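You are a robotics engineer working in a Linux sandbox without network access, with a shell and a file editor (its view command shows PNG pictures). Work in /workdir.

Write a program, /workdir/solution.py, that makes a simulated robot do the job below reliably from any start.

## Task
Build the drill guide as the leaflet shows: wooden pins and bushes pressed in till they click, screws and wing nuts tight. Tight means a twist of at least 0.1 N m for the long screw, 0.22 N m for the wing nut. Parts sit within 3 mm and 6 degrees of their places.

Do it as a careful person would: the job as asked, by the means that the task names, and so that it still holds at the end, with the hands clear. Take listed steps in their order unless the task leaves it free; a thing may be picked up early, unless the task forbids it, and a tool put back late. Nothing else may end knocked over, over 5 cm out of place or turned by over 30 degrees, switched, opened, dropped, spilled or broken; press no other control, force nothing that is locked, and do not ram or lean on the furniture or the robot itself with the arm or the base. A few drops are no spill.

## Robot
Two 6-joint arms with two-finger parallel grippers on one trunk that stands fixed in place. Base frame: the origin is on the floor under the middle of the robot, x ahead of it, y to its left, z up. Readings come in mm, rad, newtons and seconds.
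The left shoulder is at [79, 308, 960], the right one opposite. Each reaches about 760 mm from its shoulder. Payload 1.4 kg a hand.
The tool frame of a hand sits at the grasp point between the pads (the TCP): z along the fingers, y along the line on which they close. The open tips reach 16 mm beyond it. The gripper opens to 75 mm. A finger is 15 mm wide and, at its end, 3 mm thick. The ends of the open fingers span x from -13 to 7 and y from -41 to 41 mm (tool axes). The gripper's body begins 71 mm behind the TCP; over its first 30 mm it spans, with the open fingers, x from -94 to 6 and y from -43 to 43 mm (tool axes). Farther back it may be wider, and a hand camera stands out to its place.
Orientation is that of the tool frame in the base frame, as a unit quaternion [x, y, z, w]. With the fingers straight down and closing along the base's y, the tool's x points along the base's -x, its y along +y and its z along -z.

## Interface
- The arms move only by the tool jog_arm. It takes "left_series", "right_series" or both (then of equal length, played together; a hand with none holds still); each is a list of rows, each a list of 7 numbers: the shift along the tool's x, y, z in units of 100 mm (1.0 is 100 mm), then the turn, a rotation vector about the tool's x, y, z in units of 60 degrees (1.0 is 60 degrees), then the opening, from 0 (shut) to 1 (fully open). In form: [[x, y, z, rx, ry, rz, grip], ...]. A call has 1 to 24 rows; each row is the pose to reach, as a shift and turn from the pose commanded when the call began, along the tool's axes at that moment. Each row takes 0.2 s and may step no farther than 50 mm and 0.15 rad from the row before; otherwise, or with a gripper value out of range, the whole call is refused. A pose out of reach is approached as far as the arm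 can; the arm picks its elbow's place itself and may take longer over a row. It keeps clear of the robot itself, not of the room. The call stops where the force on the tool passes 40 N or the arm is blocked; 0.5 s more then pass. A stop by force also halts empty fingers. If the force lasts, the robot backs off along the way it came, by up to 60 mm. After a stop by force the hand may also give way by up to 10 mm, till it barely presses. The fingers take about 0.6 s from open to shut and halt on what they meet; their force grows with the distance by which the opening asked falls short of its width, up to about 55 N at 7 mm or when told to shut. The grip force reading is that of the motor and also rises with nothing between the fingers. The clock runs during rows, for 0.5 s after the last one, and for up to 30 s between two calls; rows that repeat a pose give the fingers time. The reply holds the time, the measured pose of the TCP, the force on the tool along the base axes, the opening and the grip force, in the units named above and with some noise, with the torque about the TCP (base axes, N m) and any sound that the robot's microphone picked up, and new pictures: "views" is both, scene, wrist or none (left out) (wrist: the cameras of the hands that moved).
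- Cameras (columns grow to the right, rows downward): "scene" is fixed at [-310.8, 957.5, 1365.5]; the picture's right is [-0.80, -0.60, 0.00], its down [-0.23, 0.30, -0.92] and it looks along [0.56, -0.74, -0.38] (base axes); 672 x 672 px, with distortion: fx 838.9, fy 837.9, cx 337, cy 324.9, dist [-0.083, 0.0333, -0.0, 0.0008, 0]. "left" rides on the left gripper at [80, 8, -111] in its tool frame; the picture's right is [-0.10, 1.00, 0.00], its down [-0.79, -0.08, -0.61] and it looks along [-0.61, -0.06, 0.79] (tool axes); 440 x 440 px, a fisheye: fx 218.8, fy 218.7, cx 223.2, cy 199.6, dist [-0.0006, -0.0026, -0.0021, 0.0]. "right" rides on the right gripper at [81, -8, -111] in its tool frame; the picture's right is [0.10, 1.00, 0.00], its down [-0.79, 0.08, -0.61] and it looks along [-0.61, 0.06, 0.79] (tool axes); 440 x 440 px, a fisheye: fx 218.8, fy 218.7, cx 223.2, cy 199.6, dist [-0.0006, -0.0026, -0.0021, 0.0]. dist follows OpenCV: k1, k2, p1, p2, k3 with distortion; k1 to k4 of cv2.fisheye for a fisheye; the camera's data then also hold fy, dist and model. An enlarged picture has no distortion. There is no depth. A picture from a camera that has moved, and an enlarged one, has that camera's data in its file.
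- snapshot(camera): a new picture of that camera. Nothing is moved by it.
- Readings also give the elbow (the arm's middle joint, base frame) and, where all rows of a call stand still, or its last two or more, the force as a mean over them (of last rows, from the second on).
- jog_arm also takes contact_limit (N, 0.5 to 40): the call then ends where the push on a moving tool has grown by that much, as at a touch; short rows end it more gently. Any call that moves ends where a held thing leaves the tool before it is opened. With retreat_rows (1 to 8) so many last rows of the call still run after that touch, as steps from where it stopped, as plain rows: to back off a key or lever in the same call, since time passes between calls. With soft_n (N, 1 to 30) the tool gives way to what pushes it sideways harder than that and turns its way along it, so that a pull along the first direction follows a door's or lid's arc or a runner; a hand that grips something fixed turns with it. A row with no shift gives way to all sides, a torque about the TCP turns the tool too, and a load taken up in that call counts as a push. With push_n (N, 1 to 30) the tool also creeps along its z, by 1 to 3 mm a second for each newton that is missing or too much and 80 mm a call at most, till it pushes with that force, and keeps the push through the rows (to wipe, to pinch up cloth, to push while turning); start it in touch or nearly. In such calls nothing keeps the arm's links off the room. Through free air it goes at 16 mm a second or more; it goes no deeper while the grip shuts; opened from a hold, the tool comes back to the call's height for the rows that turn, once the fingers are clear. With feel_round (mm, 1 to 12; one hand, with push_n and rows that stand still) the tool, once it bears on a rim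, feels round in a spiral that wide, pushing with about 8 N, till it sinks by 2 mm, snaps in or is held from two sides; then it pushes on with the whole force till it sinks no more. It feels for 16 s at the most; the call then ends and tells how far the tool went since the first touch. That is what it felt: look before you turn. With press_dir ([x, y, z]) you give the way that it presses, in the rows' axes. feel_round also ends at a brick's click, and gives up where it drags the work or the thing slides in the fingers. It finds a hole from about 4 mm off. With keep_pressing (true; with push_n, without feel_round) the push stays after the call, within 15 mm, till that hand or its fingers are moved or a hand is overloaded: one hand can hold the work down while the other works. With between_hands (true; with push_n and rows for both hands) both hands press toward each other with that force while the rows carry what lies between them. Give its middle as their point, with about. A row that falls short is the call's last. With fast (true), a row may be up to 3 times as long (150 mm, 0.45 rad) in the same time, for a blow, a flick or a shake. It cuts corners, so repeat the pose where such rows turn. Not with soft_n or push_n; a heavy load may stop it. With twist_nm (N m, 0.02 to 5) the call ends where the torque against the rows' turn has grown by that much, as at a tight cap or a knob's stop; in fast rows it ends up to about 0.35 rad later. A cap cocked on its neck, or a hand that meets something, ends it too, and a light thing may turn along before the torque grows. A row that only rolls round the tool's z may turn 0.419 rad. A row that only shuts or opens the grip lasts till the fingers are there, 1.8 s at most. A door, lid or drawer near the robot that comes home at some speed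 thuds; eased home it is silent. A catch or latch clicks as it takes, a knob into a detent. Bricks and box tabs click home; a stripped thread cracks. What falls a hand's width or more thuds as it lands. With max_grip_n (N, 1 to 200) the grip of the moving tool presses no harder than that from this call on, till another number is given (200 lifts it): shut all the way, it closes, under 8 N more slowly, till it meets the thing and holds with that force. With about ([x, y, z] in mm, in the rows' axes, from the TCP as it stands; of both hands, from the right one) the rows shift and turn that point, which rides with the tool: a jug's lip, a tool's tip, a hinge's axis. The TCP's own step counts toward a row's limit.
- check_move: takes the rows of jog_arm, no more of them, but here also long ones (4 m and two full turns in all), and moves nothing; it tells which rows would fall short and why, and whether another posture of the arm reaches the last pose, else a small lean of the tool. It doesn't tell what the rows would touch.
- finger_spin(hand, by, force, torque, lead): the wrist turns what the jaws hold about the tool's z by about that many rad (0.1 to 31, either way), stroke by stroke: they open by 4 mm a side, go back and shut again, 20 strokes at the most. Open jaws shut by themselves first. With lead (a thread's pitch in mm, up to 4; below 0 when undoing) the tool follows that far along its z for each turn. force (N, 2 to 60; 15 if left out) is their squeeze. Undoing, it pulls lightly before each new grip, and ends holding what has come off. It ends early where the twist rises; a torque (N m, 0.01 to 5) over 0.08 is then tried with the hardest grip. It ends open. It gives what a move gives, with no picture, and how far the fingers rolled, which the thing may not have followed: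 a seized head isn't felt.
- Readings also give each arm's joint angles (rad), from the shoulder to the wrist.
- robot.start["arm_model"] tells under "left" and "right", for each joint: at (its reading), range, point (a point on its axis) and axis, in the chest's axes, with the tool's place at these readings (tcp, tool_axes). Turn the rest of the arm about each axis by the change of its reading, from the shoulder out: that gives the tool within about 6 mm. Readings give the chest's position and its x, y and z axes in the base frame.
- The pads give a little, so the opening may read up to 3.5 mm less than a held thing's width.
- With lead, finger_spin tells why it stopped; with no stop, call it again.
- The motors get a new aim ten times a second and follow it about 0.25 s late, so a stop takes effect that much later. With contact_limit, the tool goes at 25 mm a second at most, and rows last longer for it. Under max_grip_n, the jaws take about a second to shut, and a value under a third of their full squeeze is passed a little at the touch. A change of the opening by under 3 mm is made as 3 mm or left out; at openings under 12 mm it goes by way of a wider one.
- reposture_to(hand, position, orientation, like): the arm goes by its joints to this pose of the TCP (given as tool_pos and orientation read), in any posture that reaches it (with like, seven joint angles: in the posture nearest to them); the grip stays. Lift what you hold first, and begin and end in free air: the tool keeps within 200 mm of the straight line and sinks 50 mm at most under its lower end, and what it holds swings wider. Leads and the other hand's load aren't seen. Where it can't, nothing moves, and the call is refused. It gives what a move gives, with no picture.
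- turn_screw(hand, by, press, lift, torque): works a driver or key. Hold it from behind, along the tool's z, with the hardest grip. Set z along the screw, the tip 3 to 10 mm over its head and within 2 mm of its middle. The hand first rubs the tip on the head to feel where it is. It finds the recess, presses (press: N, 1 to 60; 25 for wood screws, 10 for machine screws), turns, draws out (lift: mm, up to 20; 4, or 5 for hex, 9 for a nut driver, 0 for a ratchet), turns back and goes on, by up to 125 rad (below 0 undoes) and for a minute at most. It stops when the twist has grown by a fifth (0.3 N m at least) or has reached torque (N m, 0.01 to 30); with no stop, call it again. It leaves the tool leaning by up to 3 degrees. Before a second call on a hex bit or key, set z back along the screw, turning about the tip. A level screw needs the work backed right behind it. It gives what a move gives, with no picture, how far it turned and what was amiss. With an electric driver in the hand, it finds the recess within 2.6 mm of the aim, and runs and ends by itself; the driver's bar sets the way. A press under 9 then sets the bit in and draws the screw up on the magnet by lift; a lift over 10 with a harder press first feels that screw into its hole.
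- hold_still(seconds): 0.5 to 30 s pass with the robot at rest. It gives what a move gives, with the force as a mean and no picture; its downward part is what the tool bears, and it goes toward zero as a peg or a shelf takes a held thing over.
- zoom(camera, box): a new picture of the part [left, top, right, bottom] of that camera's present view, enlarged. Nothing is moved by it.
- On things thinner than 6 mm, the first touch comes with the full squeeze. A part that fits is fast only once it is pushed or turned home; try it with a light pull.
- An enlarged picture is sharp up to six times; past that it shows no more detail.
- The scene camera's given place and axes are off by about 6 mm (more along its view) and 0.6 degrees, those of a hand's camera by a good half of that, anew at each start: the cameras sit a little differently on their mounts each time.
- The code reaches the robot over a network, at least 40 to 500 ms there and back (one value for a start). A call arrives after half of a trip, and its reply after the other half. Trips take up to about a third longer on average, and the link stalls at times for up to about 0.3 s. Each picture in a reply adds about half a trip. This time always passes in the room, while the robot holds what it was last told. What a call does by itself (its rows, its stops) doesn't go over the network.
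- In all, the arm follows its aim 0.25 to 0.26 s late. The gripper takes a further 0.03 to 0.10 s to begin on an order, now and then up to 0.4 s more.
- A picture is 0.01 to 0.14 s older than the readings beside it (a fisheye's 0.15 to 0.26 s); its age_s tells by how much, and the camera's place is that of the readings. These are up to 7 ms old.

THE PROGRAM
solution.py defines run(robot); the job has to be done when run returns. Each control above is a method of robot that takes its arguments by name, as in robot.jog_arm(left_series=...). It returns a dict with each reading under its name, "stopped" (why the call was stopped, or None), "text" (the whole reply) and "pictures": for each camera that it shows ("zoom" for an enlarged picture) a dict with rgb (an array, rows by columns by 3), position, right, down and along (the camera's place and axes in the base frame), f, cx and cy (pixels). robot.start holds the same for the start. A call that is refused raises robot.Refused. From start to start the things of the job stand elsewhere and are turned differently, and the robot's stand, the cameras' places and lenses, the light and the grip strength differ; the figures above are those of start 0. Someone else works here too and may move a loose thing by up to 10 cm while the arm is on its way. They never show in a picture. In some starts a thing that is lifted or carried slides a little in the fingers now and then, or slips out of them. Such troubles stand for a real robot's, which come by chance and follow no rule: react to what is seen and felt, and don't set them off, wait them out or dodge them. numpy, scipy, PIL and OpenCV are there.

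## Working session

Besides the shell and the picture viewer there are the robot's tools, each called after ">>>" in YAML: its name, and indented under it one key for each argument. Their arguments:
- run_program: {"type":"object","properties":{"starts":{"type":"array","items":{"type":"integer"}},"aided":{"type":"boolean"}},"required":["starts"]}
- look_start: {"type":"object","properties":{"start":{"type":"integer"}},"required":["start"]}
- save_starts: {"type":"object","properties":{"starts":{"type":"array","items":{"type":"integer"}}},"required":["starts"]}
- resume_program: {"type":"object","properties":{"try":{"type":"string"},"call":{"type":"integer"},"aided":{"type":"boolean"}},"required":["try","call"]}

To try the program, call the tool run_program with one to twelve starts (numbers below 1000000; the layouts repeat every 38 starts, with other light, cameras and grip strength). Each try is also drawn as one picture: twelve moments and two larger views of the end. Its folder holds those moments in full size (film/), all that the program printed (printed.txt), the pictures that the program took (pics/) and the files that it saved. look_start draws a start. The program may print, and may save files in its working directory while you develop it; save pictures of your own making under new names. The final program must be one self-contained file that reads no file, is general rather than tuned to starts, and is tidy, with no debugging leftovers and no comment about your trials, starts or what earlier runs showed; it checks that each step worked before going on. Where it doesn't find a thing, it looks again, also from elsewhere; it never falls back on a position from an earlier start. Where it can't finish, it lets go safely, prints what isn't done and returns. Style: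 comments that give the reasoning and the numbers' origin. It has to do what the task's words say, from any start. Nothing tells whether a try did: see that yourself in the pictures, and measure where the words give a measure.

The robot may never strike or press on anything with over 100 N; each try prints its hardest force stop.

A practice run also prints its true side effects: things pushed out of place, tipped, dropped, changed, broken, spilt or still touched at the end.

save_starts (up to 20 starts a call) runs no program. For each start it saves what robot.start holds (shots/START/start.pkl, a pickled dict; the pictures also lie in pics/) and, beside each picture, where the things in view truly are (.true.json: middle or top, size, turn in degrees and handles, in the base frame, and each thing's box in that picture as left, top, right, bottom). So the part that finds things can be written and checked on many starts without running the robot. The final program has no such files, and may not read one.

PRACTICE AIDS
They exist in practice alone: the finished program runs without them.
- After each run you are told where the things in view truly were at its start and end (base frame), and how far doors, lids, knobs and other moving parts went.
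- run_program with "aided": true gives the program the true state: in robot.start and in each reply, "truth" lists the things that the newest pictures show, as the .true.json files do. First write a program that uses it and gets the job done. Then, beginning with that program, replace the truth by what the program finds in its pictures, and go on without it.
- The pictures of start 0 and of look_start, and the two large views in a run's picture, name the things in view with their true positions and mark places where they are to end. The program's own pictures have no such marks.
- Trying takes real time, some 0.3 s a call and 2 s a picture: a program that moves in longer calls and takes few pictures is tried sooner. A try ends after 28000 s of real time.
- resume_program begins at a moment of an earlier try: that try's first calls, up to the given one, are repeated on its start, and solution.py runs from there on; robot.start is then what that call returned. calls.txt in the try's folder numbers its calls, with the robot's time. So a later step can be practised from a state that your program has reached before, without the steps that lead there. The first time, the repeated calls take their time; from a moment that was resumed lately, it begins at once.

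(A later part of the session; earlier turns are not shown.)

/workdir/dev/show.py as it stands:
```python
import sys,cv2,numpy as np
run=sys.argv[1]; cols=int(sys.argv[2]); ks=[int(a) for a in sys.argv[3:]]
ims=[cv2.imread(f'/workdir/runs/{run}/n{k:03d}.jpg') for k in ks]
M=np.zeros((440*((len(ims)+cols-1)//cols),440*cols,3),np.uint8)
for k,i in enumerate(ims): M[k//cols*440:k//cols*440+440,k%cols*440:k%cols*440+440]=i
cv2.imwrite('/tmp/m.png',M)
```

```bash
cd /workdir && cat src/88_search.py src/90_job.py; cat dev/ex.py; cat dev/edit.py; cat build.py
```

```text
# ======================================================================================
# Looking for what is missing
# ======================================================================================

def look_from(cell, point, height, swing=0):
    """Brings the nearer hand over a point, turned aside by `swing` degrees. Returns its arm."""
    arm = min(cell.arms, key=lambda arm: np.linalg.norm(point - arm.base()))
    T = cell.viewpoint(arm, *(point + height * Z), np.degrees(heading(point - arm.base())) + swing, 10)
    if T is None:
        raise Trouble(f"no camera gets a view of the place {point.round()}")
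    cell.travel(arm, T, 75)
    return arm


def views_round(cell, point):
    """Pictures of all within 12 cm of a point. The camera trails the fingers, so they go beyond it."""
    points = [np.clip(point + (x, y, 0), (400, -490, MAT), (600, 400, MAT)) for x, y in ((-10, 0), (40, 75), (110, 0), (40, -75))]
    return [look_from(cell, point, 110).snapshot() for point in points]


def work_shape(cell):
    """The board with the slabs that are built onto it, as one shape."""
    slabs = [thing for thing in cell.things if thing is cell.board or thing.seat and thing.kind in SLABS]
    return Solid.joined([(thing.solid, inverse(cell.board.pose) @ thing.pose) for thing in slabs])


def seek_work(cell, views):
    """Looks for the board up to 10 cm from its known place. Returns how far (mm) it is found to have moved."""
    board, solid = cell.board, work_shape(cell)
    cover = [(arm.held.solid, arm.pose() @ arm.hold) for arm in cell.arms if arm.held]
    guesses = [board.pose @ flat_pose(*point, yaw) for point in grid(90, 30) for yaw in np.radians(np.arange(-12, 13, 3))]
    guesses = search(solid, guesses, views, grid(18, 3), cover, keep=5, most=120)
    T, support = max((slab_fit(solid, T, views, cover, 4) for T in guesses), key=lambda result: result[1])
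    known = slab_fit(solid, board.pose, views, cover)[1]
    note("seek", (views[0], solid, T), support, known, (T - board.pose)[:3, 3], np.degrees(heading(T[:3, 0])))
    if support < max(known + 0.1, SURE_SLAB):
        return 0.0
    moved = np.linalg.norm(place(T, STUDS) - place(board.pose, STUDS), axis=1).max()
    cell.move(board, T)
    return moved


def slab_guesses(cell, slab, views):
    """Poses of a slab, the best borne out first: by its colour or its holes, and where it last was."""
    if slab.kind == "plate":
        found = [[find_pattern(view, dark_spots(view), PLATE_HOLES, top + 12, 9) for view in views] for top in (MAT, MAT + 21)]
        rough = [commonest([T for T, *_ in filter(None, level)]) for level in found if any(level)]
    else:
        rough = [T for T in [find_slab(views, slab.kind)] if T is not None]
    settled = [settle_slab(work_shape(cell) if slab is cell.board else slab.solid, T, views) for T in rough + [slab.pose]]
    return [T for T, _ in sorted(settled, key=lambda result: -result[1])]


def look_for(cell, thing, views):
    """Moves a thing to where the pictures show one that is not known. Each such place is checked from close by."""
    if thing.kind in SLABS:
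        guesses = slab_guesses(cell, thing, views)
    else:
        guesses = [found.pose for found in find_parts(cell, thing.kind, 4, views, on_slabs=True)]
    for T in guesses:
        cell.move(thing, T)
        if look_at(cell, look_from(cell, thing.middle, 100 if thing.kind in SLABS else 45), thing):
            thing.lost = False
            return True
    return False


def fallen_in(cell, thing):
    """Whether a part that was lost over the seat that is to be filled next is in that seat."""
    for seat in [seat for seat in SEATS if all(other.seat is not seat for other in cell.things)][:1]:
        home, last = cell.board.pose @ seat.local, thing.pose
        if seat.kind == thing.kind and np.hypot(*(thing.middle - home[:3, 3])[:2]) < 20:
            thing.seat, thing.pose = seat, nearest_alike(thing.kind, home, last)
            thing.lost = measure(cell, look_from(cell, thing.middle, 45), thing)[1] < SURE_SLAB
            if not thing.lost:
                return True
            thing.seat, thing.pose = None, last
    return False


def find_again(cell, thing):
    """Looks round a lost thing's last place, then everywhere. A part that is not found is struck off."""
    views = views_round(cell, thing.middle)
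    if read_plan(distance_plan(cell.board.pieces), thing.middle) < 40:  # it may be the board that has moved
        seek_work(cell, views)
    if fallen_in(cell, thing):
        return
    if thing is not cell.board:
        cell.things.remove(thing)
    if not (look_for(cell, thing, views) or look_for(cell, thing, tour(cell))):
        raise Trouble(f"the {thing.kind} is nowhere to be seen")
    if thing is not cell.board:
        cell.things.append(thing)


def next_part(cell, seat):
    """The loose part that is likely to get to a seat most easily. If none is known, one is looked for."""
    things = [thing for thing in cell.all(seat.kind) if not thing.seat]
    if not things:
        things = [Thing(seat.kind, cell.board.pose)]
        if not look_for(cell, things[0], tour(cell)):
            raise Trouble(f"no {seat.kind} is to be seen")
        cell.things += things
    goal = place(cell.board.pose, seat.local[:3, 3])
    return min(things, key=lambda thing: 200 * thing.failures + 2 * min(tilt_of(thing.pose), 90) + np.linalg.norm(thing.middle - goal))


# ======================================================================================
# The job
# ======================================================================================

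def take_stock(cell):
    """Calibrates the arms and finds the parts. Pins and washers are first looked for in their holders."""
    cell.things = []
    for arm in cell.arms:
        arm.errors = 0 * arm.errors
        arm.anchor()
    views, fingers = survey(cell)
    poses = calibrate(cell, views, fingers)
    if "board" not in poses:
        raise Trouble("the board is nowhere to be seen")
    cell.things = [Thing(kind, T) for kind, T in poses.items()]
    cell.things += [Thing("pin", pose(point)) for point in PIN_PLACES] + [Thing("washer", pose(point)) for point in WASHER_PLACES]
    # The plainest first: what is known is left out of the search for the rest.
    for kind in ("stop block", "blue bush", "red bush", "index pin", "wing nut", "screw"):
        cell.things += find_parts(cell, kind, sum(seat.kind == kind for seat in SEATS), views)
    note("stock", -1, [(t.kind, *t.middle.round().tolist(), round(tilt_of(t.pose))) for t in cell.things], cell)


def height_in_seat(cell, thing, arm=None):
    """How high a part stands over its seat. It is looked at from several sides before it counts as lost."""
    for swing in (0, -40, 40) if arm is None else (None, 0, -40, 40):
        if swing is not None:
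            arm = look_from(cell, thing.middle, 45, swing)
        height, support = measure(cell, arm, thing)
        if support > SURE:
            return height
    thing.seat = None
    raise Lost(thing, "is not in its seat")


def put_in(cell, seat):
    """Sets a part loosely into a seat. Returns the part, and the arm that is over it."""
    thing = next_part(cell, seat)
    arm, target = deliver(cell, thing, seat)
    setting, arm.heard = Setting(cell, arm, seat, target), ""
    if not (setting.set_in() or setting.set_in()):
        thing.failures += 1
        raise Trouble(f"the {seat.kind} does not go in")
    let_go(cell, arm, arm.width() + 12)
    thing.seat, thing.clicked, thing.failures = seat, "snap" in arm.heard, 0
    thing.pose = nearest_alike(seat.kind, cell.board.pose @ seat.local, thing.pose)
    return thing, arm


def build_in(cell, seat):
    """Fills a seat and makes its part fast. Called again after trouble, it goes on where it was."""
    seated = [(thing, None) for thing in cell.things if thing.seat is seat]
    thing, arm = seated[0] if seated else put_in(cell, seat)
    height = height_in_seat(cell, thing, arm)
    if seat.kind == "screw":
        done = tighten_screw(cell, thing)
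    elif seat.kind == "wing nut":
        done = tighten_nut(cell, thing)
    elif seat.kind == "pin" or "bush" in seat.kind:
        height = height if thing.clicked else press(cell, thing, min(32 + 7 * thing.failures, 46))
        # A click may have gone unheard: a part that lies flush after three hard pushes is home.
        done = thing.clicked or thing.failures >= 2 and height < 1
    else:
        done = height < 1.5 or press(cell, thing, min(12 + 8 * thing.failures, 28)) < 2.5
    if not done:
        thing.failures += 1
        if seat.kind == "stop block" and thing.failures > 1 and height > 10:  # it hangs on the fence: it is set in anew
            thing.seat, thing.failures = None, 0
        raise Trouble(f"the {seat.kind} is not home")


def free_hands(cell):
    """Puts down what the hands hold, and opens them where they are shut on something fixed."""
    for arm in cell.arms:
        thing = arm.held
        if thing and arm.width() < 1.5:
            thing.pose, thing.lost, arm.held = let_down(cell, thing.kind, arm.pose() @ arm.hold, thing), True, None
        if arm.held:
            arm.rise(32)  # it may be in a hole or over a stud
            set_aside(cell, arm)
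        elif arm.opening == 0:
            let_go(cell, arm, arm.width() + 12)


def persist(cell, robot, step, *arguments):
    """Does a step. After trouble the hands are freed, lost things are found, and it is begun anew."""
    for _ in range(10):
        try:
            free_hands(cell)
            for thing in [thing for thing in cell.things if thing.lost]:
                find_again(cell, thing)
            step(cell, *arguments)
            return True
        except (Trouble, robot.Refused) as trouble:
            print(f"Trouble: {trouble}")
            note("TROUBLE", trouble)
    return False


def stand_clear(cell):
    for arm in cell.arms:
        cell.park(arm)


def run(robot):
    cell, undone = Cell(robot), list(SEATS)
    if persist(cell, robot, take_stock):
        for seat in SEATS:
            # The board is drawn near before the first step, and again once fence and plate are on it.
            if seat is SEATS[0] or seat is SEATS[4]:
                persist(cell, robot, bring_board)
                cell.lane = []
            if not persist(cell, robot, build_in, seat):
                break
            undone.remove(seat)
            note("DONE", SEATS.index(seat), seat.kind, cell)
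    for thing in cell.things:
        thing.lost = False
    persist(cell, robot, stand_clear)
    print(f"Not done: {', '.join(seat.kind for seat in undone)}." if undone else "The drill guide is built.")
"""dev-only: restore a saved cell in a resumed run; notes go to the printout and to picture sheets"""
import sys,time,pickle; sys.path.insert(0,'/workdir/dev')
import main
from main import *
from rec import *
from dbg import draw,sheet
np.set_printoptions(precision=1,suppress=True,linewidth=170)
IMS=[]; STATE={'quiet':()}
def note(*what):
    out=[]; pics=[]
    for w in what:
        if isinstance(w,Cell): keep(w,'s%s'%what[1],quiet=True); out.append('t=%.0f cpu=%.0f'%(w.left.latest['time'],time.process_time()))
        elif isinstance(w,list) and len(w) and isinstance(w[0],View): pass
        elif isinstance(w,tuple) and len(w) and isinstance(w[0],View): pics.append(w)
        elif isinstance(w,(float,np.floating)): out.append('%.2f'%w)
        else: out.append(str(w))
    r=STATE.get('r'); line=f"[{r.n if r else ''}] "+' '.join(out)
    for w in pics:
        items=[(w[i],w[i+1],c) for i,c in zip(range(1,len(w),2),((0,255,0),(255,0,255),(0,255,255)))]
        IMS.append(cv2.resize(draw(w[0],items,text=line[:50]),(440,440))); line+=f' #{len(IMS)-1}'
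        cv2.imwrite(f'n{len(IMS)-1:03d}.jpg',IMS[-1][...,::-1]); 
        if STATE.get('views') and len(w)>1:
            v=copy.copy(w[0]); v.field=None; v.arm=None; pickle.dump((what[:2] if isinstance(what[1],str) else what[:1],v,w[2]),open(f'v{len(IMS)-1:03d}.pk','wb'))
        if STATE.get('lean'): IMS[-1]=None
    if r: r.log.write('  NOTE '+line+'\n'); r.log.flush()
    if str(what[0]) not in STATE['quiet']: print(line)
main.note=note
def restore(robot,path,n=None):
    d=pickle.load(open(path,'rb')); cell=d['cell']; r=Rec(robot,n or d['n']); STATE['r']=r
    pad(cell)
    latest=cell.left.latest; latest.update(robot.start)
    for a in cell.arms:
        a.robot=r; a.latest=latest; a.free=getattr(a,"free",0.); a.heard=""; a.span=a.width()
        if n or not d.get('aims'): a.anchor()
    for t in cell.things: t.failures=getattr(t,"failures",0); t.lost=getattr(t,"lost",False); t.solid=SOLIDS[t.kind]; t.seat=getattr(t,'seat',None); t.pose=pose(t.pose[:3,3],Rotation.from_matrix(t.pose[:3,:3]).as_matrix())
    return cell,r,d
def keep(cell,name,quiet=False,**kw):
    r=cell.left.robot; lat=cell.left.latest; pics=lat.pop('pictures',None); save(dict(cell=cell,n=r.n,aims=True,**kw),name+'.pk')
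    if not quiet: note('state',name,'call',r.n)
def desc(T): return np.r_[T[:3,3],np.degrees(turn_vector(T))]
def extra(arm):
    t=arm.latest['text']; return [l[:110] for l in t.split('\n') if not l.startswith(('left_','right_','chest','time','left joints','right joints','stops so far'))]
def kinds(cell,kind): return [t for t in cell.things if t.kind==kind]
def load_view(arm,stem,width=28):
    import json
    d=json.load(open(stem+'.json')); d['rgb']=cv2.imread(stem+'.png')[...,::-1].copy(); arm.latest[f'{arm.name}_gripper_width']=width
    if 'dist' not in d and 'zoom' not in stem: d={**arm.lens,**d}
    return View(arm,d)
def unpickle(path):
    d=pickle.load(open(path,'rb'))
    for t in d['cell'].things: t.solid=SOLIDS[t.kind]; t.failures=0; t.lost=False
    pad(d["cell"])
    return d
def pad(cell):
    cell.lane=getattr(cell,'lane',[])
    for t in cell.things: t.clicked=getattr(t,'clicked',False); t.seat=getattr(t,'seat',None)
    for a in cell.arms: a.free=getattr(a,'free',0.); a.heard=''; a.held=getattr(a,'held',None)
    for a in cell.arms: a.errors=np.r_[a.errors,np.zeros(len(ERROR_SPREAD)-len(a.errors))]

QUIET=('lower','slide','push','in hand','work','look','stroke','state','pressed','high','plan','grip','felt','hop','pushed','wiggled','caught','HEARD','stock','pulled','calibrated','DONE')
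def whole(robot,quiet=QUIET):
    """the whole job with a log"""
    r=Rec(robot); STATE.update(r=r,quiet=quiet,lean=True); main.print=lambda *a:note('SAY',*a) if not str(a[0]).startswith('Trouble') else None
    try: main.run(r)
    finally: note('END','t=%.0f cpu=%.0f'%(r.time,time.process_time()))
def onward(robot,path,quiet=QUIET,last=19):
    """the rest of the job from a kept state"""
    cell,r,d=restore(robot,path); STATE.update(quiet=quiet,lean=True); main.print=lambda *a:None
    for i,seat in enumerate(SEATS[:last+1]):
        if i<=int(os.path.basename(path)[1:-3]): continue
        if i in(0,4): persist(cell,r,bring_board)
        if not persist(cell,r,build_in,seat): break
        note('DONE',i,seat.kind,cell)
    for t in cell.things: t.lost=False
    persist(cell,r,stand_clear); note('END',i)

class Enough(BaseException): pass
def trial(robot,seats=range(20),cap=4300,tries=5,before=None,quiet=QUIET):
    """the job, or some of its seats; a seat that fails is skipped; ends at a simulated time"""
    import traceback
    r=Rec(robot); STATE.update(r=r,quiet=quiet+('seek',),lean=True); main.print=lambda *a:None
    cell=Cell(r)
    def keep_on(step,*args):
        for _ in range(tries):
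            if r.time>cap: raise Enough
            try:
                free_hands(cell)
                for t in [t for t in cell.things if t.lost]: find_again(cell,t)
                step(cell,*args); return True
            except (Trouble,r.Refused) as e: note('TROUBLE',e)
            except Exception: note('BUG',traceback.format_exc()[-700:])
        return False
    try:
        keep_on(take_stock)
        for i in seats:
            if i in (0,4) or (i>4 and 4 not in seats and i==min(k for k in seats if k>4)): keep_on(bring_board); cell.lane=[]
            if i==0 and before: keep_on(before)
            if keep_on(build_in,SEATS[i]): note('DONE',i,SEATS[i].kind,cell)
            else:
                note('FAILED',i,SEATS[i].kind)
                if i<4: break
    except Enough: note('CAP')
    try:
        for t in cell.things: t.lost=False
        free_hands(cell); stand_clear(cell)
    finally: note('END','t=%.0f cpu=%.0f'%(r.time,time.process_time()))
def start_number():
    import re
    m=re.search(r'start(\d+)',os.getcwd()); return int(m.group(1)) if m else -1
def washer_flat(cell):
    t=cell.all('washer')[0]
    if t.middle[2]>748: note('washer to mat',move_to(cell,t,stands_aside(cell,t,t.pose)),t.middle)
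def cut(f,a,b,new):
    f='/workdir/src/'+f; s=open(f).read(); i=s.index(a); j=s.index(b,i) if b else len(s); open(f,'w').write(s[:i]+new+s[j:])
def sub(f,a,b):
    f='/workdir/src/'+f; s=open(f).read(); assert s.count(a)==1,(f,a,s.count(a)); open(f,'w').write(s.replace(a,b))
import glob,sys
src=''.join(open(f).read() for f in sorted(glob.glob('/workdir/src/[0-9]*.py')))
open('/workdir/dev/main.py','w').write(src.rstrip()+'\n')
```

```bash
cd /workdir && ls; ls runs 2>/dev/null | tail -20; cat dev/notes.sh dev/calls.sh dev/stats.py; python dev/stats.py 074 | cut -c1-220 | head -120
```

```text
build.py
dev
montage.py
pics
runs
shots
solution.py
src
start0
073_start3
073_start6
073_start7
073_start8
073_start9
074_start1
074_start10
074_start11
074_start12
074_start13
074_start15
074_start19
074_start3
074_start6
074_start7
074_start8
074_start9
075_start3
076_start3
077_start3
#!/bin/bash
# notes.sh RUN FROM TO [exclude-regex]: the notes between two call numbers
grep NOTE /workdir/runs/$1/log.txt | sed 's/  NOTE //; s/np.float64//g; s/  */ /g; s/\[ /[/g; s/ \]/]/g' | awk -v a=$2 -v b=$3 '{n=substr($1,2)+0; if(n>=a&&n<=b)print}' | grep -Ev "^\[[0-9]+\] (${4:-lower|push }|stock)" | cut -c1-${W:-170}
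#!/bin/bash
# calls.sh RUN FROM TO
grep -v NOTE /workdir/runs/$1/log.txt | awk -v a=$2 -v b=$3 '$1>=a&&$1<=b' | sed "s/jog_arm //; s/ {} / /; s/ T=\[[^]]*\]//; s/, / /g; s/{}//; s/-0.0/0/g; s/\.0\b//g" | cut -c1-${W:-150}
import sys,re,glob,collections
import numpy as np
np.set_printoptions(precision=1,suppress=True,linewidth=170)
runs=sorted(glob.glob('/workdir/runs/%s_start*'%sys.argv[1]))
num=lambda s:[float(x) for x in re.findall(r'-?\d+\.?\d*',s)]
felt=collections.defaultdict(list); hops=collections.defaultdict(list); cnt=collections.defaultdict(list); times=collections.defaultdict(list)
for r in runs:
    kind=None; n=0; t0=None; tag=r.split('start')[1]
    try: L=open(r+'/log.txt')
    except: continue
    for l in L:
        if 'NOTE' not in l: continue
        l=l.replace('np.float64','').split('] ',1)[1]
        m=re.match(r'work (.*?) \d',l)
        if m: kind=m.group(1).replace('blue ','').replace('red ','')
        if l.startswith('felt'): felt[kind].append('%s:%.1f'%(tag,num(l)[0]))
        if l.startswith('hop'): v=num(l); hops[kind].append(v[:4]); n+=1
        if l.startswith('stock'): t0=float(re.search(r't=(\d+)',l).group(1)); times['survey'].append(int(t0))
        if l.startswith('DONE'):
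            cnt[kind].append(n); n=0; t=float(re.search(r't=(\d+)',l).group(1))
            if t0: times[kind].append(int(t-t0))
            t0=t
for k in hops:
    h=np.array(hops[k]); ok=h[:,3]>2.5
    print(k,'hops/part',cnt[k],'\n   time',times[k],'\n   felt',' '.join(felt[k][:24]))
    print('   miss at failed',h[~ok,:2].mean(0) if (~ok).any() else '',h[~ok,:2].std(0) if (~ok).any() else '','at good',h[ok,:2].mean(0) if ok.any() else '',h[ok,:2].std(0) if ok.any() else '')
print(times['survey'])
pin hops/part [1, 1, 1, 2, 2, 1, 1, 2, 1, 6, 1, 1, 2, 1, 1, 3, 1, 1, 2, 2, 1, 1, 1] 
   time [188, 109, 377, 129, 310, 92, 213, 476, 81, 438, 70, 163, 123, 527, 107, 160, 116, 411, 123, 460, 133, 476, 130] 
   felt 1:0.1 1:0.3 10:0.6 10:1.3 11:-0.5 11:-0.2 12:13.5 12:0.2 12:0.5 12:0.5 12:-0.9 12:0.2 12:-0.8 12:0.0 12:-0.2 12:0.2 12:-0.3 13:-0.1 13:0.4 15:0.8 15:1.4 19:-1.0 19:-0.2 3:-0.4
   miss at failed [-0.1 -0. ] [1.5 1.3] at good [-0.2 -0.2] [0.5 0.6]
fence hops/part [1, 1, 3, 1, 3, 1, 1, 1, 1, 4, 3] 
   time [45, 45, 79, 57, 95, 49, 50, 49, 53, 91, 73] 
   felt 
   miss at failed [-0.2  0.1] [0.7 0.9] at good [-0.3 -0.4] [0.7 0.5]
plate hops/part [1, 1, 1, 1, 2, 1, 1, 1, 1, 1, 1] 
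   time [46, 46, 37, 41, 76, 55, 45, 49, 41, 38, 45] 
   felt 
   miss at failed [ 0.6 -0.8] [0. 0.] at good [-0.6 -0. ] [0.4 0.4]
screw hops/part [1, 1, 1, 2, 9, 1, 1, 3, 4, 1, 1, 8, 1, 2, 1, 1, 1, 1] 
   time [300, 339, 815, 388, 423, 388, 495, 490, 375, 355, 486, 444, 355, 313, 369, 599, 369, 347] 
   felt 1:4.6 1:3.4 10:2.7 10:2.5 11:3.4 11:0.4 13:2.0 13:3.8 15:4.1 15:3.8 19:3.3 19:4.0 3:4.1 6:4.6 6:6.3 6:0.3 7:3.4 7:3.2 8:2.5 8:4.5 9:3.1 9:3.2
   miss at failed [-0.1 -0.1] [1.  0.9] at good [-0.5  0. ] [0.7 0.9]
bush hops/part [1, 1, 1, 1, 1, 3, 6, 1, 2, 2, 1, 1, 3, 2, 1, 1, 1, 3, 8, 2, 2, 2, 2, 9, 10, 1, 2, 10, 1, 1, 6, 8, 1, 1, 1, 7, 2, 13, 2, 2, 3, 1, 2, 1, 8, 1, 1, 1, 1, 1, 1, 1, 1, 1, 2, 1, 1, 1, 1, 1, 1, 3, 6, 1, 1, 1, 1, 
   time [121, 100, 132, 96, 338, 91, 176, 71, 80, 124, 68, 70, 125, 93, 86, 65, 73, 106, 163, 93, 97, 511, 75, 165, 231, 113, 309, 243, 72, 79, 217, 538, 70, 99, 84, 164, 112, 296, 112, 118, 1473, 88, 112, 102, 236, 210,
   felt 1:0.5 1:-0.1 1:2.2 1:0.1 1:0.3 1:3.3 1:2.8 10:-2.4 10:-0.4 10:-2.3 10:3.6 10:3.5 10:-2.1 10:-2.2 11:-0.4 11:-0.9 11:1.1 11:3.2 11:3.4 11:0.1 11:-0.1 11:-0.6 13:2.3 13:2.5
   miss at failed [-0.1  0. ] [1. 1.] at good [-0.  -0.1] [0.9 0.8]
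stop block hops/part [1, 1, 2, 1, 1, 2, 2, 2, 1, 4, 2, 9, 2, 1, 1, 1, 4, 1, 1] 
   time [142, 104, 60, 47, 104, 108, 104, 813, 69, 136, 79, 209, 68, 117, 78, 83, 299, 51, 58] 
   felt 1:0.9 1:0.5 10:0.9 10:0.1 11:0.9 13:0.9 13:1.2 15:0.6 15:2.7 19:1.8 19:0.4 3:0.2 3:0.6 6:0.7 6:1.0 7:1.1 7:1.9 8:0.8 8:0.3 9:0.5 9:1.1
   miss at failed [0.5 0. ] [1.  0.7] at good [-0.6 -0.2] [0.7 0.5]
washer hops/part [4, 1, 1, 1, 8, 2, 2, 2, 8, 1, 1, 1, 1, 2] 
   time [88, 73, 78, 55, 561, 123, 70, 401, 140, 55, 105, 56, 53, 65] 
   felt 1:-0.1 1:-1.1 10:-0.7 10:-0.5 11:-0.7 11:-1.1 11:-0.8 11:-0.9 11:-1.3 11:-1.0 15:-0.6 15:-0.7 19:-1.5 6:-0.0 6:0.4 6:-0.2 7:-1.2 7:-0.6 9:-0.9 9:-0.4
   miss at failed [ 0.4 -0. ] [0.9 0.9] at good [-0.9 -0.1] [0.9 0.4]
index pin hops/part [2, 5, 3, 2, 3, 14, 4] 
   time [631, 135, 321, 1401, 642, 598, 440] 
   felt 1:1.6 10:1.3 11:0.3 19:-1.1 6:-1.5 7:0.5 7:0.4 7:1.1 9:1.4
   miss at failed [ 0.1 -0.1] [1.6 1.2] at good [ 0.5 -0.4] [0.8 0.9]
wing nut hops/part [1, 2, 1, 1, 1, 1] 
   time [299, 315, 282, 446, 314, 330] 
   felt 10:0.7 10:0.8 11:0.6 11:0.5 11:-0.4 15:-0.1 19:1.0 6:1.0 7:0.5 7:1.1 9:0.8 9:1.0
   miss at failed [-0.2 -0.3] [0.6 0.3] at good  
[150, 163, 153, 172, 152, 159, 149, 192, 162, 173, 166, 167]
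```

```bash
cd /workdir && for s in 1 3 6 7 8 9 10 11 12 13 15 19; do echo "== s$s"; grep -E "NOTE .*(TROUBLE|FAILED|BUG|CAP|END)" runs/074_start$s/log.txt | sed 's/  NOTE //; s/TROUBLE //' | cut -c1-110 | awk '{k=$0; sub(/^\[[0-9]+\] /,"",k); if(k==p){c++}else{if(p!="")print first, (c>1?"x"c:""); first=$0; c=1; p=k}} END{print first, (c>1?"x"c:"")}'; done
```

```text
== s1
[170] the pin is not home 
[1295] the stop block is not home 
[1520] the right arm was stopped on its way: a pose was out of reach x5
[1639] FAILED 17 wing nut 
[1669] the right arm was stopped on its way: a pose was out of reach x5
[1801] FAILED 18 wing nut 
[1858] END t=3276 cpu=315 
== s3
[530] the screw is not in its seat 
[573] the screw is not where it was seen x4
[649] FAILED 4 screw 
[697] the screw is not where it was seen x3
[824] the screw could not be taken 
[834] the screw is not where it was seen 
[834] FAILED 5 screw 
[897] the left hand was stopped on its way down: stopped in row 2 (left hand): the force on the tool passed it 
[1149] the blue bush is not where it was seen 
[1488] the blue bush does not sit in the fingers as it was taken 
[1732] the stop block is not where it was seen 
[1812] the stop block is nowhere to be seen 
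[1882] no stop block is to be seen x3
[2022] FAILED 14 stop block 
[2022] CAP 
[2024] END t=4424 cpu=405 
== s6
[446] the screw is not home x3
[958] the red bush is not where it was seen 
[966] no camera gets a view of the place [374. 262. 753.] 
[1172] no camera gets a view of the place [371. 265. 753.] x5
[1428] FAILED 11 red bush 
[1788] the right arm was stopped on its way: a pose was out of reach x5
[1917] FAILED 17 wing nut 
[2009] the wing nut does not show on its stud x5
[2025] FAILED 18 wing nut 
[2093] END t=3945 cpu=210 
== s7
[836] the red bush is not where it was seen 
[1712] the wing nut does not show on its stud x5
[1767] FAILED 18 wing nut 
[1908] the index pin does not go in 
[1922] the index pin is not where it was seen 
[1993] END t=3470 cpu=158 
== s8
[653] the screw is not home 
[751] the board is not where it was seen 
[860] the screw could not be taken 
[1605] the stop block is not home x2
[1630] the stop block is not where it was seen 
[1667] the stop block is not home x2
[1688] FAILED 13 stop block 
[1999] the washer could not be taken 
[2016] the washer has slipped out of the fingers 
[2268] the washer could not be taken x3
[2835] FAILED 15 washer 
[2835] CAP 
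[2836] END t=4539 cpu=205 
== s9
[1754] the wing nut does not show on its stud x5
[1803] FAILED 18 wing nut 
[1831] the index pin is not where it was seen 
[1934] END t=3291 cpu=157 
== s10
[520] the screw is not in its seat 
[582] the screw could not be taken x2
[676] the screw is not where it was seen 
[1907] the wing nut does not show on its stud 
[2074] END t=3589 cpu=323 
== s11
[428] no hand gets the screw at [631. 103. 747.] to its seat x6
[656] FAILED 5 screw 
[1168] the left arm was stopped on its way: a pose was out of reach x5
[1192] FAILED 13 stop block 
[1275] the washer is not in its seat x5
[1576] FAILED 15 washer 
[1842] the wing nut does not sit in the fingers as it was taken 
[1907] the wing nut does not show on its stud x4
[1949] FAILED 18 wing nut 
[1993] END t=3053 cpu=177 
== s12
[157] the pin is not home x2
[374] the pin does not go in x5
[1055] FAILED 1 pin 
[1069] END t=1459 cpu=104 
== s13
[801] the screw is not home x3
[844] the screw is not in its seat 
[912] the screw could not be taken 
[912] FAILED 5 screw 
[1272] the red bush does not sit in the fingers as it was taken 
[1376] the blue bush is not where it was seen 
[1483] the red bush does not sit in the fingers as it was taken 
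[1525] the board is not where it was seen 
[1566] the red bush does not sit in the fingers as it was taken 
[2264] the washer could not be taken x4
[3110] CAP 
[3112] END t=4456 cpu=242 
== s15
[205] the pin is not home 
[211] the pin is not in its seat 
[261] the pin is not home x2
[555] the screw is not home x3
[736] the board is not where it was seen 
[1024] the blue bush is not where it was seen 
[1034] no camera gets a view of the place [347.  63. 752.] 
[1253] the red bush is not in its seat 
[1277] no camera gets a view of the place [ 397. -343.  753.] 
[1293] the board is not where it was seen 
[1324] the red bush touches sooner than it could as it was taken x2
[1370] FAILED 9 red bush 
[1568] no camera gets a view of the place [347.  66. 753.] 
[1632] no camera gets a view of the place [349.  66. 753.] 
[1696] no camera gets a view of the place [351.  70. 751.] x3
[1824] FAILED 12 blue bush 
[2065] the right arm was stopped on its way: a pose was out of reach x2
[2280] CAP 
[2282] END t=4328 cpu=210 
== s19
[1034] the blue bush does not go in 
[1391] the washer has slipped out of the fingers 
[1440] the washer could not be taken 
[1626] the washer is not where it was seen x4
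[1762] the washer could not be taken 
[1762] FAILED 16 washer 
[1848] the right arm was stopped on its way: a pose was out of reach x5
[1969] FAILED 17 wing nut 
[2003] the left arm was stopped on its way: a pose was out of reach 
[2084] the wing nut does not show on its stud x4
[2106] FAILED 18 wing nut 
[2147] END t=4280 cpu=403 
```

```bash
cd /workdir && dev/notes.sh 074_start12 0 480 | head -110
```

```text
[87] calibrated 0.59 [-51.3 -105.2 -5.5] [-39.3 -101.6 -3.7]
[87] plan pin [525. 246. 764.] 0 [(2.1, 'l', 33, True)]
[91] look pin 0.53 [-0. -2.7 0.] 0.00 #0
[102] grip 9.00 10 [0.5 0.1 0.7] [0.3 0.9 0.6]
[106] in hand pin 0.86 [-0.6 0.2 0.4] [0.1 -0.2 -0.1] #1
[106] work pin 0.24 [2.3 -6.1 0.] -0.38 #2
[106] seek 0.41 0.35 [-1.5 -70.9 -0.4] -0.22 #3
[113] felt 13.48 -0.90
[115] in hand pin 0.86 [0.1 -0. 0.] [-0. 0. -0.3] #4
[115] work pin 0.40 [0.9 -4.3 0.] -0.24 #5
[122] hop [-0. 0.1 -8.8] 8.20 [0. 0. 0.] [0.5 -0.1 -0.]
[127] pushed [-1.2 1.1 -13.3] 9.37 #6
[131] work pin 0.45 [16.2 -5.7 0.] -0.14 #7
[131] high pin 0.43 [0.3 0.6 3.8] #8
[136] work pin 0.35 [9.8 -4. 0.] -0.17 #9
[136] high pin 0.49 [0.1 0.6 0.5] #10
[154] pressed #11
[157] work pin 0.38 [8.4 -4.3 0.] -0.25 #12
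[157] high pin 0.49 [-0.1 0.2 -0.1] #13
[157] TROUBLE the pin is not home
[161] work pin 0.43 [2.6 -4.5 0.] 1.37 #14
[161] high pin 0.30 [0.1 0.2 -2.] #15
[163] work pin 0.49 [-0.1 6.4 0.] -0.05 #16
[163] high pin 0.53 [0.1 0.1 10.5] #17
[165] work pin 0.30 [3.5 -6.7 0.] -0.09 #18
[165] high pin 0.23 [-0.1 -0.1 -0.4] #19
[186] pressed #20
[189] work pin 0.33 [5.2 -9. 0.] -0.15 #21
[189] high pin 0.20 [0.1 0.2 -1.6] #22
[189] TROUBLE the pin is not home
[194] work pin 0.26 [5.9 -1.9 0.] -0.20 #23
[194] high pin 0.37 [-0.1 -0.3 -1.5] #24
[196] work pin 0.39 [2. -7. 0.] -1.43 #25
[196] high pin 0.19 [0.1 0.3 3.1] #26
[215] pressed #27
[218] work pin 0.45 [2.7 -6.3 0.] -0.14 #28
[218] high pin 0.20 [-0. 0.1 12.4] #29
[218] DONE 0 pin t=385 cpu=63
[218] plan pin [525. 288. 764.] 0 [(4.8, 'l', 39, True), (11.6, 'l', 21, False)]
[220] look pin 0.49 [-0.3 -0.9 0.] 0.00 #30
[229] grip 8.80 10 [0.5 -0.6 0.4] [-0.3 -0.1 -0.2]
[234] in hand pin 0.90 [1.1 -0.3 0.6] [-0. -0.5 -0.1] #31
[234] work pin 0.50 [-1.7 -4.5 0.] -0.36 #32
[234] seek 0.52 0.46 [-0. -32.4 -0.3] -0.15 #33
[244] felt 0.23 3.20
[246] in hand pin 0.81 [0. -0.1 -0.] [0. -0.1 -0.] #34
[246] work pin 0.80 [1.6 1.7 0.] -0.36 #35
[254] hop [1.5 -0.4 -0.7] 0.02 [0. 0. 0.] [0.5 -0.2 -0.]
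[256] in hand pin 0.86 [-0.5 0.1 -0.] [-0.1 0.4 -0.1] #36
[256] work pin 0.86 [-1. -1.3 0.] -0.36 #37
[262] hop [0.8 -0. -1.] -0.01 [-0.4 0. 0.] [1.3 -0.4 -0.]
[264] in hand pin 0.79 [0.8 -0.2 0.] [0. -0.1 0.1] #38
[264] work pin 0.82 [-0.3 -0.6 0.] -0.42 #39
[272] hop [-1.9 1.7 -0.7] -0.58 [-0.8 0. 0.] [2. -0.4 -0.]
[274] in hand pin 0.86 [-0.6 0.2 -0.] [0. 0.3 -0.] #40
[274] work pin 0.89 [-0.3 -0.4 0.] -0.49 #41
[282] hop [0.4 -1.4 -0.5] -0.24 [-0.8 -0.4 -0.] [1.4 0.6 -0.]
[284] in hand pin 0.81 [0.3 -0.1 0.] [-0. -0. 0.1] #42
[284] work pin 0.87 [0.7 -0.1 0.] -0.54 #43
[293] hop [-1.1 -1.2 -1.2] 0.36 [-0.8 0. 0.] [2.1 0.1 0.]
[295] in hand pin 0.80 [-0.3 0.1 -0.] [-0. 0.1 0.1] #44
[295] work pin 0.89 [0.1 -0.2 0.] -0.58 #45
[302] hop [0.4 1.9 -0.3] -0.43 [0. 1.2 0.] [1.9 -0.6 0.]
[306] in hand pin 0.90 [-1.3 0.5 0.3] [-0. 0.8 0.] #46
[306] work pin 0.51 [-0.1 -0.4 0.] -0.47 #47
[306] seek 0.52 0.46 [-0.8 -32.9 -0.1] -0.19 #48
[316] felt 0.46 2.60
[318] in hand pin 0.81 [0.3 -0.2 -0.] [-0.1 -0. 0.1] #49
[318] work pin 0.77 [0.9 2.9 0.] -0.34 #50
[325] hop [0.8 0.4 0.2] -0.87 [0. 0. 0.] [2.2 -0.2 0.]
[327] in hand pin 0.80 [0.4 -0.1 0.] [0. 0. 0.1] #51
[327] work pin 0.81 [-1.3 -1. 0.] -0.29 #52
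[333] hop [-4.6 -0.2 0.3] -0.84 [-1.6 0. 0.] [2.5 0. 0.]
[335] in hand pin 0.84 [-0.8 0.2 0.] [-0. 0.3 0.] #53
[335] work pin 0.91 [0.5 -0.5 0.] -0.48 #54
[340] hop [-0.3 -0.7 0.4] -1.15 [-1.6 0. 0.] [0.7 -0.1 0.]
[342] in hand pin 0.83 [-0.2 0.1 0.] [-0. 0.2 0.1] #55
[342] work pin 0.85 [-0.4 -0.2 0.] -0.46 #56
[350] hop [-1.4 0.1 -0.3] -0.38 [-1.6 0.4 0.] [1.4 -0.5 0.]
[352] in hand pin 0.81 [0.4 -0.1 -0.] [0. -0. 0.1] #57
[352] work pin 0.84 [-0.1 0.2 0.] -0.51 #58
[361] hop [1.6 1.9 -0.5] -0.55 [2. 1.2 0.] [1.6 -0.7 0.]
[363] in hand pin 0.80 [0.3 -0.1 -0.] [0. 0.1 0.2] #59
[363] work pin 0.80 [-0. -0.4 0.] -0.36 #60
[373] hop [2.1 -3.1 -0.5] -0.11 [0.8 -2.4 0.] [1.3 -0.2 0.]
[374] TROUBLE the pin does not go in
[377] in hand pin 0.90 [-1.3 1.4 0.3] [0. 1.1 0.] #61
[386] plan pin [532.8 20.6 785.] 1 [(5.7, 'l', 39, True), (10.9, 'l', 27, False)]
[388] look pin 0.90 [2. 0.1 -0.] 0.00 #62
[400] grip 8.60 10 [0.4 -0.2 0.2] [0. 0. 0.]
[404] in hand pin 0.86 [0.7 -0.2 1.] [0.1 -0.1 -0.1] #63
[404] work pin 0.52 [-0.3 -0.3 0.] -0.44 #64
[404] seek 0.52 0.47 [0.1 -15.1 -0.4] -0.26 #65
[413] felt 0.54 3.10
[415] in hand pin 0.86 [-0.1 -0. 0.] [0. 0.1 0.1] #66
[415] work pin 0.82 [1.5 2.5 0.] -0.31 #67
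[422] hop [0.8 -0.6 -0.7] -0.13 [0. 0. 0.] [0.5 -0.2 -0.]
[424] in hand pin 0.87 [-0.3 0.1 0.] [-0.1 0.2 -0.1] #68
[424] work pin 0.88 [-0.8 -1.4 0.] -0.33 #69
[428] hop [0.3 0.1 -0.5] -0.34 [-0.4 0.4 0.] [0.9 -0.5 -0.]
[430] in hand pin 0.76 [0.3 -0.1 0.] [0. -0.1 0.] #70
[430] work pin 0.88 [-0.2 -1.3 0.] -0.51 #71
[436] hop [-2.1 0.7 -0.7] 0.06 [-1.2 0.4 0.] [1.4 -0.7 -0.]
[438] in hand pin 0.81 [0.2 -0.1 0.] [-0. -0.3 0.1] #72
[438] work pin 0.87 [0.1 0.4 0.] -0.46 #73
[445] hop [0.7 1. -0.5] -0.07 [0. 1.2 0.] [0.8 -0.5 -0.]
[447] in hand pin 0.85 [-0.7 0.1 0.] [-0.1 0.5 0.2] #74
[447] work pin 0.84 [-0.5 1. 0.] -0.39 #75
[450] hop [-0.1 -0.8 -0.3] -0.26 [-0.8 -1.2 -0.] [1.3 -0.6 -0.]
[452] in hand pin 0.79 [0.5 -0.1 0.] [0. 0.1 0.1] #76
```

```bash
cd /workdir && python dev/show.py 074_start12 4 2 3 5 7 32 33 35 39; ls runs/074_start12 | grep -v '^n[0-9]' | head -30; cat runs/074_start12/printed.txt | tail -30 | cut -c1-200
```

```text
calls.txt
film
film.png
log.txt
pics
printed.txt
s-1.pk
s0.pk
solution.py
start 12 /workdir/runs/074_start12
[157] TROUBLE the pin is not home
[189] TROUBLE the pin is not home
[374] TROUBLE the pin does not go in
[529] TROUBLE the pin does not go in
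[717] TROUBLE the pin does not go in
[883] TROUBLE the pin does not go in
[1055] TROUBLE the pin does not go in
[1055] FAILED 1 pin
[1069] END t=1459 cpu=104
```

View /tmp/m.png

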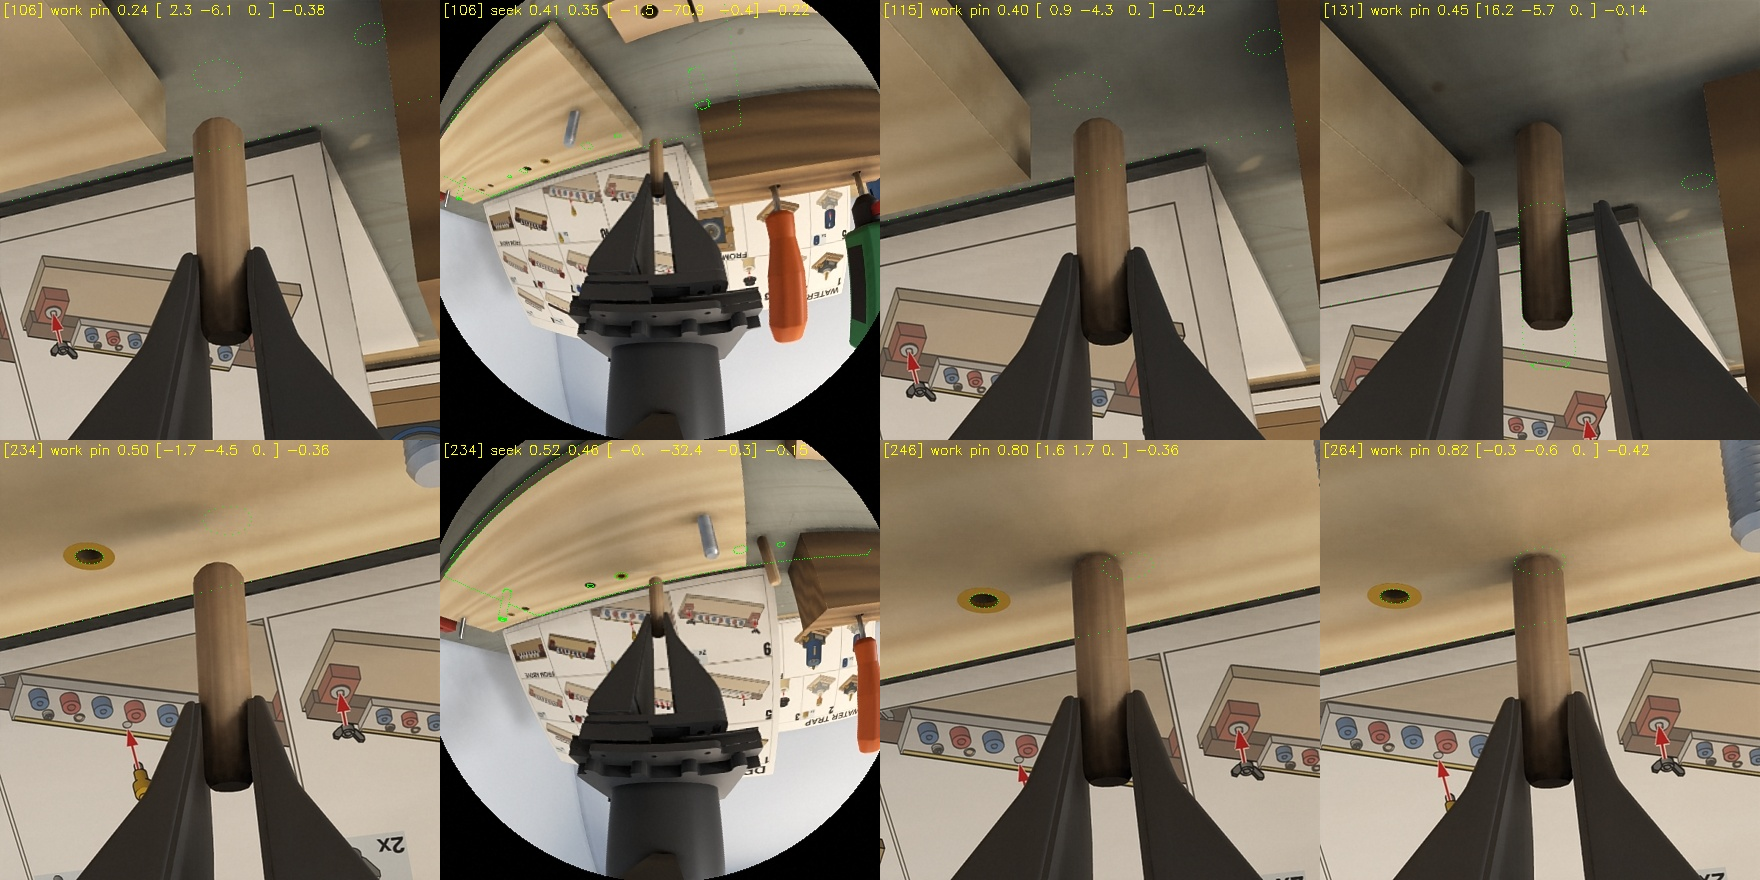

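```bash
cd /workdir && grep stock runs/074_start12/log.txt | cut -c1-900; ls runs/074_start12/pics | head -50 | tr '\n' ' '; cat dev/dry.py | head -80; ls shots | tr '\n' ' '
```

```text
  NOTE [87] stock -1 [('plate', 384.0, -112.0, 748.0, 0), ('board', 571.0, 46.0, 768.0, 0), ('fence', 455.0, -112.0, 752.0, 0), ('pin', 525.0, 246.0, 764.0, 0), ('pin', 525.0, 288.0, 764.0, 0), ('washer', 475.0, -362.0, 753.0, 0), ('washer', 475.0, -422.0, 753.0, 0), ('stop block', 555.0, -367.0, 752.0, 0), ('stop block', 531.0, -489.0, 752.0, 0), ('blue bush', 397.0, 39.0, 753.0, 0), ('blue bush', 567.0, 299.0, 753.0, 0), ('blue bush', 369.0, 82.0, 752.0, 0), ('blue bush', 377.0, 344.0, 741.0, 26), ('red bush', 467.0, 317.0, 753.0, 0), ('red bush', 483.0, 134.0, 752.0, 0), ('red bush', 330.0, 22.0, 753.0, 0), ('index pin', 363.0, 217.0, 762.0, 0), ('wing nut', 342.0, -446.0, 750.0, 90), ('wing nut', 463.0, -499.0, 750.0, 90), ('screw', 367.0, 271.0, 747.0, 85), ('screw', 342.0, 135.0, 747.0, 83)] t=172 cpu=57
000_left.json 000_left.png 000_right.json 000_right.png 000_scene.json 000_scene.png 004_left.json 004_left.png 008_left.json 008_left.png 011_left.json 011_left.png 013_left.json 013_left.png 016_left.json 016_left.png 018_left.json 018_left.png 022_left.json 022_left.png 026_left.json 026_left.png 029_left.json 029_left.png 031_left.json 031_left.png 034_left.json 034_left.png 037_left.json 037_left.png 039_left.json 039_left.png 043_left.json 043_left.png 045_left.json 045_left.png 048_left.json 048_left.png 051_zoom.json 051_zoom.png 054_zoom.json 054_zoom.png 056_zoom.json 056_zoom.png 062_right.json 062_right.png 064_right.json 064_right.png 067_right.json 067_right.png """offline dry run of the planner with ideal moves"""
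import sys; sys.path.insert(0,'/workdir/dev')
from ex import *
def fake(cell):
    for a in cell.arms: a.here=cell.home(a); a.opening=75
    Arm.pose=lambda a:a.here
    Arm.width=lambda a:a.opening if not a.held else a.span
    def follow(a,poses,**k): a.here=poses[-1]
    Arm.follow=follow
    main.look_at=lambda *a:True
    def take(cell,thing,g):
        a=g.arm; a.opening=g.opening; cell.travel(a,shifted(g.pose,HOVER*Z)); a.held,a.hold,a.span,a.taken_from=thing,g.hold,g.width,thing.pose; a.opening=0; a.here=shifted(g.pose,28*Z); return True
    def put_down(cell,a,target,opening):
        t=a.held; cell.travel(a,shifted(target@inverse(a.hold),10*Z)); a.held=None; a.opening=opening; a.here=shifted(a.here,12*Z)
        print('    move',t.kind,t.middle.round(),round(tilt_of(t.pose)),'->',place(target,t.solid.middle).round(),round(tilt_of(target)),a.name[0]); t.pose=target
        if t.kind in RIGHTS_ITSELF and 0.1<tilt_of(t.pose)<35: t.pose=let_down(cell,t.kind,swung(t.pose,t.pose[:3,3],unit(np.cross(t.pose[:3,2],Z))*np.radians(tilt_of(t.pose))),t)
    def pull(cell,stud,shift):
        b=cell.board; start=place(b.pose,stud); a,T=reach_for(cell,start,10*Z,22,onward=shift); a.opening=22; cell.travel(a,shifted(T,30*Z))
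        cell.move(b,towed(b.pose,stud,start+shift)); a.here=shifted(T,shift+22*Z)
        print('    pull',stud[1],shift.round(),a.name[0],round(lean_of(T)),'slack %.2f'%a.slack(T),'->',b.pose[:2,3].round(),round(np.degrees(heading(b.pose[:3,0]))))
    main.take,main.put_down,main.pull=take,put_down,pull
if __name__=='__main__':
  full=sys.argv[1]=='full'; STATE['quiet']=() if full else ('plan',)
  for s in sys.argv[2:]:
    cell=unpickle(f'/workdir/runs/014_start{s}/found3.pk')['cell']; fake(cell); t0=time.time()
    print('START',s,'feet',cell.left.base().round(),'excess %.0f'%beyond_reach(cell,cell.board.pose),'goal',work_place(cell)[:2,3],'%.0f'%beyond_reach(cell,work_place(cell)))
    try:
        for i,seat in enumerate(SEATS):
            if i in (0,4): bring_board(cell); print('  board',cell.board.pose[:2,3].round(),'excess %.0f'%beyond_reach(cell,cell.board.pose),'%.0fs'%(time.time()-t0))
            if not full and i>=4: break
            t=next_part(cell,seat)
            if full or i in(2,3):
                a,target=deliver(cell,t,seat); cell.travel(a,shifted(target@inverse(a.hold),(seat.travel+14)*Z)); a.held=None; a.opening=a.span+12
            else: target=seat.poses(cell)[0]
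            t.pose,t.seat=target,seat
            if full and seat.kind=='wing nut': print('    stroke',len(stroke_for(cell,t,place(target,5*Z),48,180,np.array([-1.0,0,17]))[1])*STEP)
            if full and seat.kind=='screw': print('    stroke',len(stroke_for(cell,t,place(target,38*Z),20,160)[1])*STEP)
        print('  OK %.0fs'%(time.time()-t0))
    except Trouble as e: print('  TROUBLE',e)
0 1 10 11 12 13 14 15 16 17 18 19 2 3 4 5 6 7 8 9 
```

```bash
cd /workdir && cat dev/rec.py; ls dev; ls runs/074_start12/pics | grep png | head -45 | tr '\n' ' '; cat runs/074_start12/pics/008_left.json | head -c 900
```

```text
"""dev-only proxy: counts calls, keeps truth, saves state"""
import pickle,os,sys,time
import numpy as np
class Rec:
    def __init__(s,robot,n0=0):
        s.r=robot; s.start=robot.start; s.Refused=robot.Refused; s.n=n0; s.time=0; s.truth=list(robot.start.get('truth') or []); s.log=open('log.txt','a')
    def __getattr__(s,name):
        if name.startswith('__'): raise AttributeError(name)
        f=getattr(s.r,name)
        def call(**kw):
            r=f(**kw); s.n+=1; s.time=r.get('time') or s.time
            if r.get('truth'): s.truth+=r['truth']; s.last_truth=r['truth']
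            h='left' if 'left_series' in kw or kw.get('hand')=='left' or kw.get('camera')=='left' else 'right'
            if name not in('snapshot','zoom'):
                opt={k:v for k,v in kw.items() if 'series' not in k}; rows=kw.get(h+'_series',[])
                extra={k:v for k,v in r.items() if not k.startswith(('left_','right_','chest')) and k not in('text','pictures','time','truth') and v is not None}
                s.log.write(f"{s.n} {name} {h[0]} n={len(rows)} {np.round(np.array(rows[-1])*[100,100,100,60,60,60,75],1).tolist() if rows else ''} {opt} -> t={r.get('time')} p={r.get(h+'_tool_pos')} F={r.get(h+'_contact_force')} T={r.get(h+'_ft_torque')} w={r.get(h+'_gripper_width')}/{r.get(h+'_grasp_force')} {extra}\n")
            else: s.log.write(f"{s.n} {name} {h[0]}\n")
            s.log.flush(); return r
        return call
    def __getstate__(s): return {'n':s.n}
    def __setstate__(s,d): s.__dict__.update(d)
def save(obj,name): pickle.dump(obj,open(name,'wb'))
__pycache__
best_errors.pk
cal1.py
cal2.py
calls.sh
dbg.py
dry.py
edit.py
ex.py
hy1.py
kin.py
kin0.py
kin1.py
lib0.py
main.py
meas1.py
notes.sh
ortho1.py
prof.py
rec.py
show.py
st1.py
st2.py
stats.py
t1.py
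t10.py
t11.py
t12.py
t13.py
t14.py
t15.py
t16.py
t17.py
t18.py
t19.py
t2.py
t20.py
t21.py
t22.py
t23.py
t24.py
t3.py
t4.py
t5.py
t6.py
t7.py
t8.py
t9.py
t_cal.py
t_nut.py
which
000_left.png 000_right.png 000_scene.png 004_left.png 008_left.png 011_left.png 013_left.png 016_left.png 018_left.png 022_left.png 026_left.png 029_left.png 031_left.png 034_left.png 037_left.png 039_left.png 043_left.png 045_left.png 048_left.png 051_zoom.png 054_zoom.png 056_zoom.png 062_right.png 064_right.png 067_right.png 071_right.png 073_right.png 077_right.png 081_right.png 084_right.png 088_right.png 090_right.png 092_right.png 095_right.png 097_right.png 099_right.png 1007_zoom.png 1014_zoom.png 101_right.png 1021_zoom.png 1029_zoom.png 1038_zoom.png 1049_left.png 1050_zoom.png 1058_zoom.png {"position": [375.9, 408.7, 958.1], "right": [-0.2163, 0.9761, -0.0229], "down": [0.7763, 0.1861, 0.6021], "along": [0.5921, 0.1125, -0.798], "f": 218.8, "cx": 223.2, "cy": 199.6, "fy": 218.7, "dist": [-0.0006, -0.0026, -0.0021, 0.0], "model": "fisheye", "age_s": 0.226}
```

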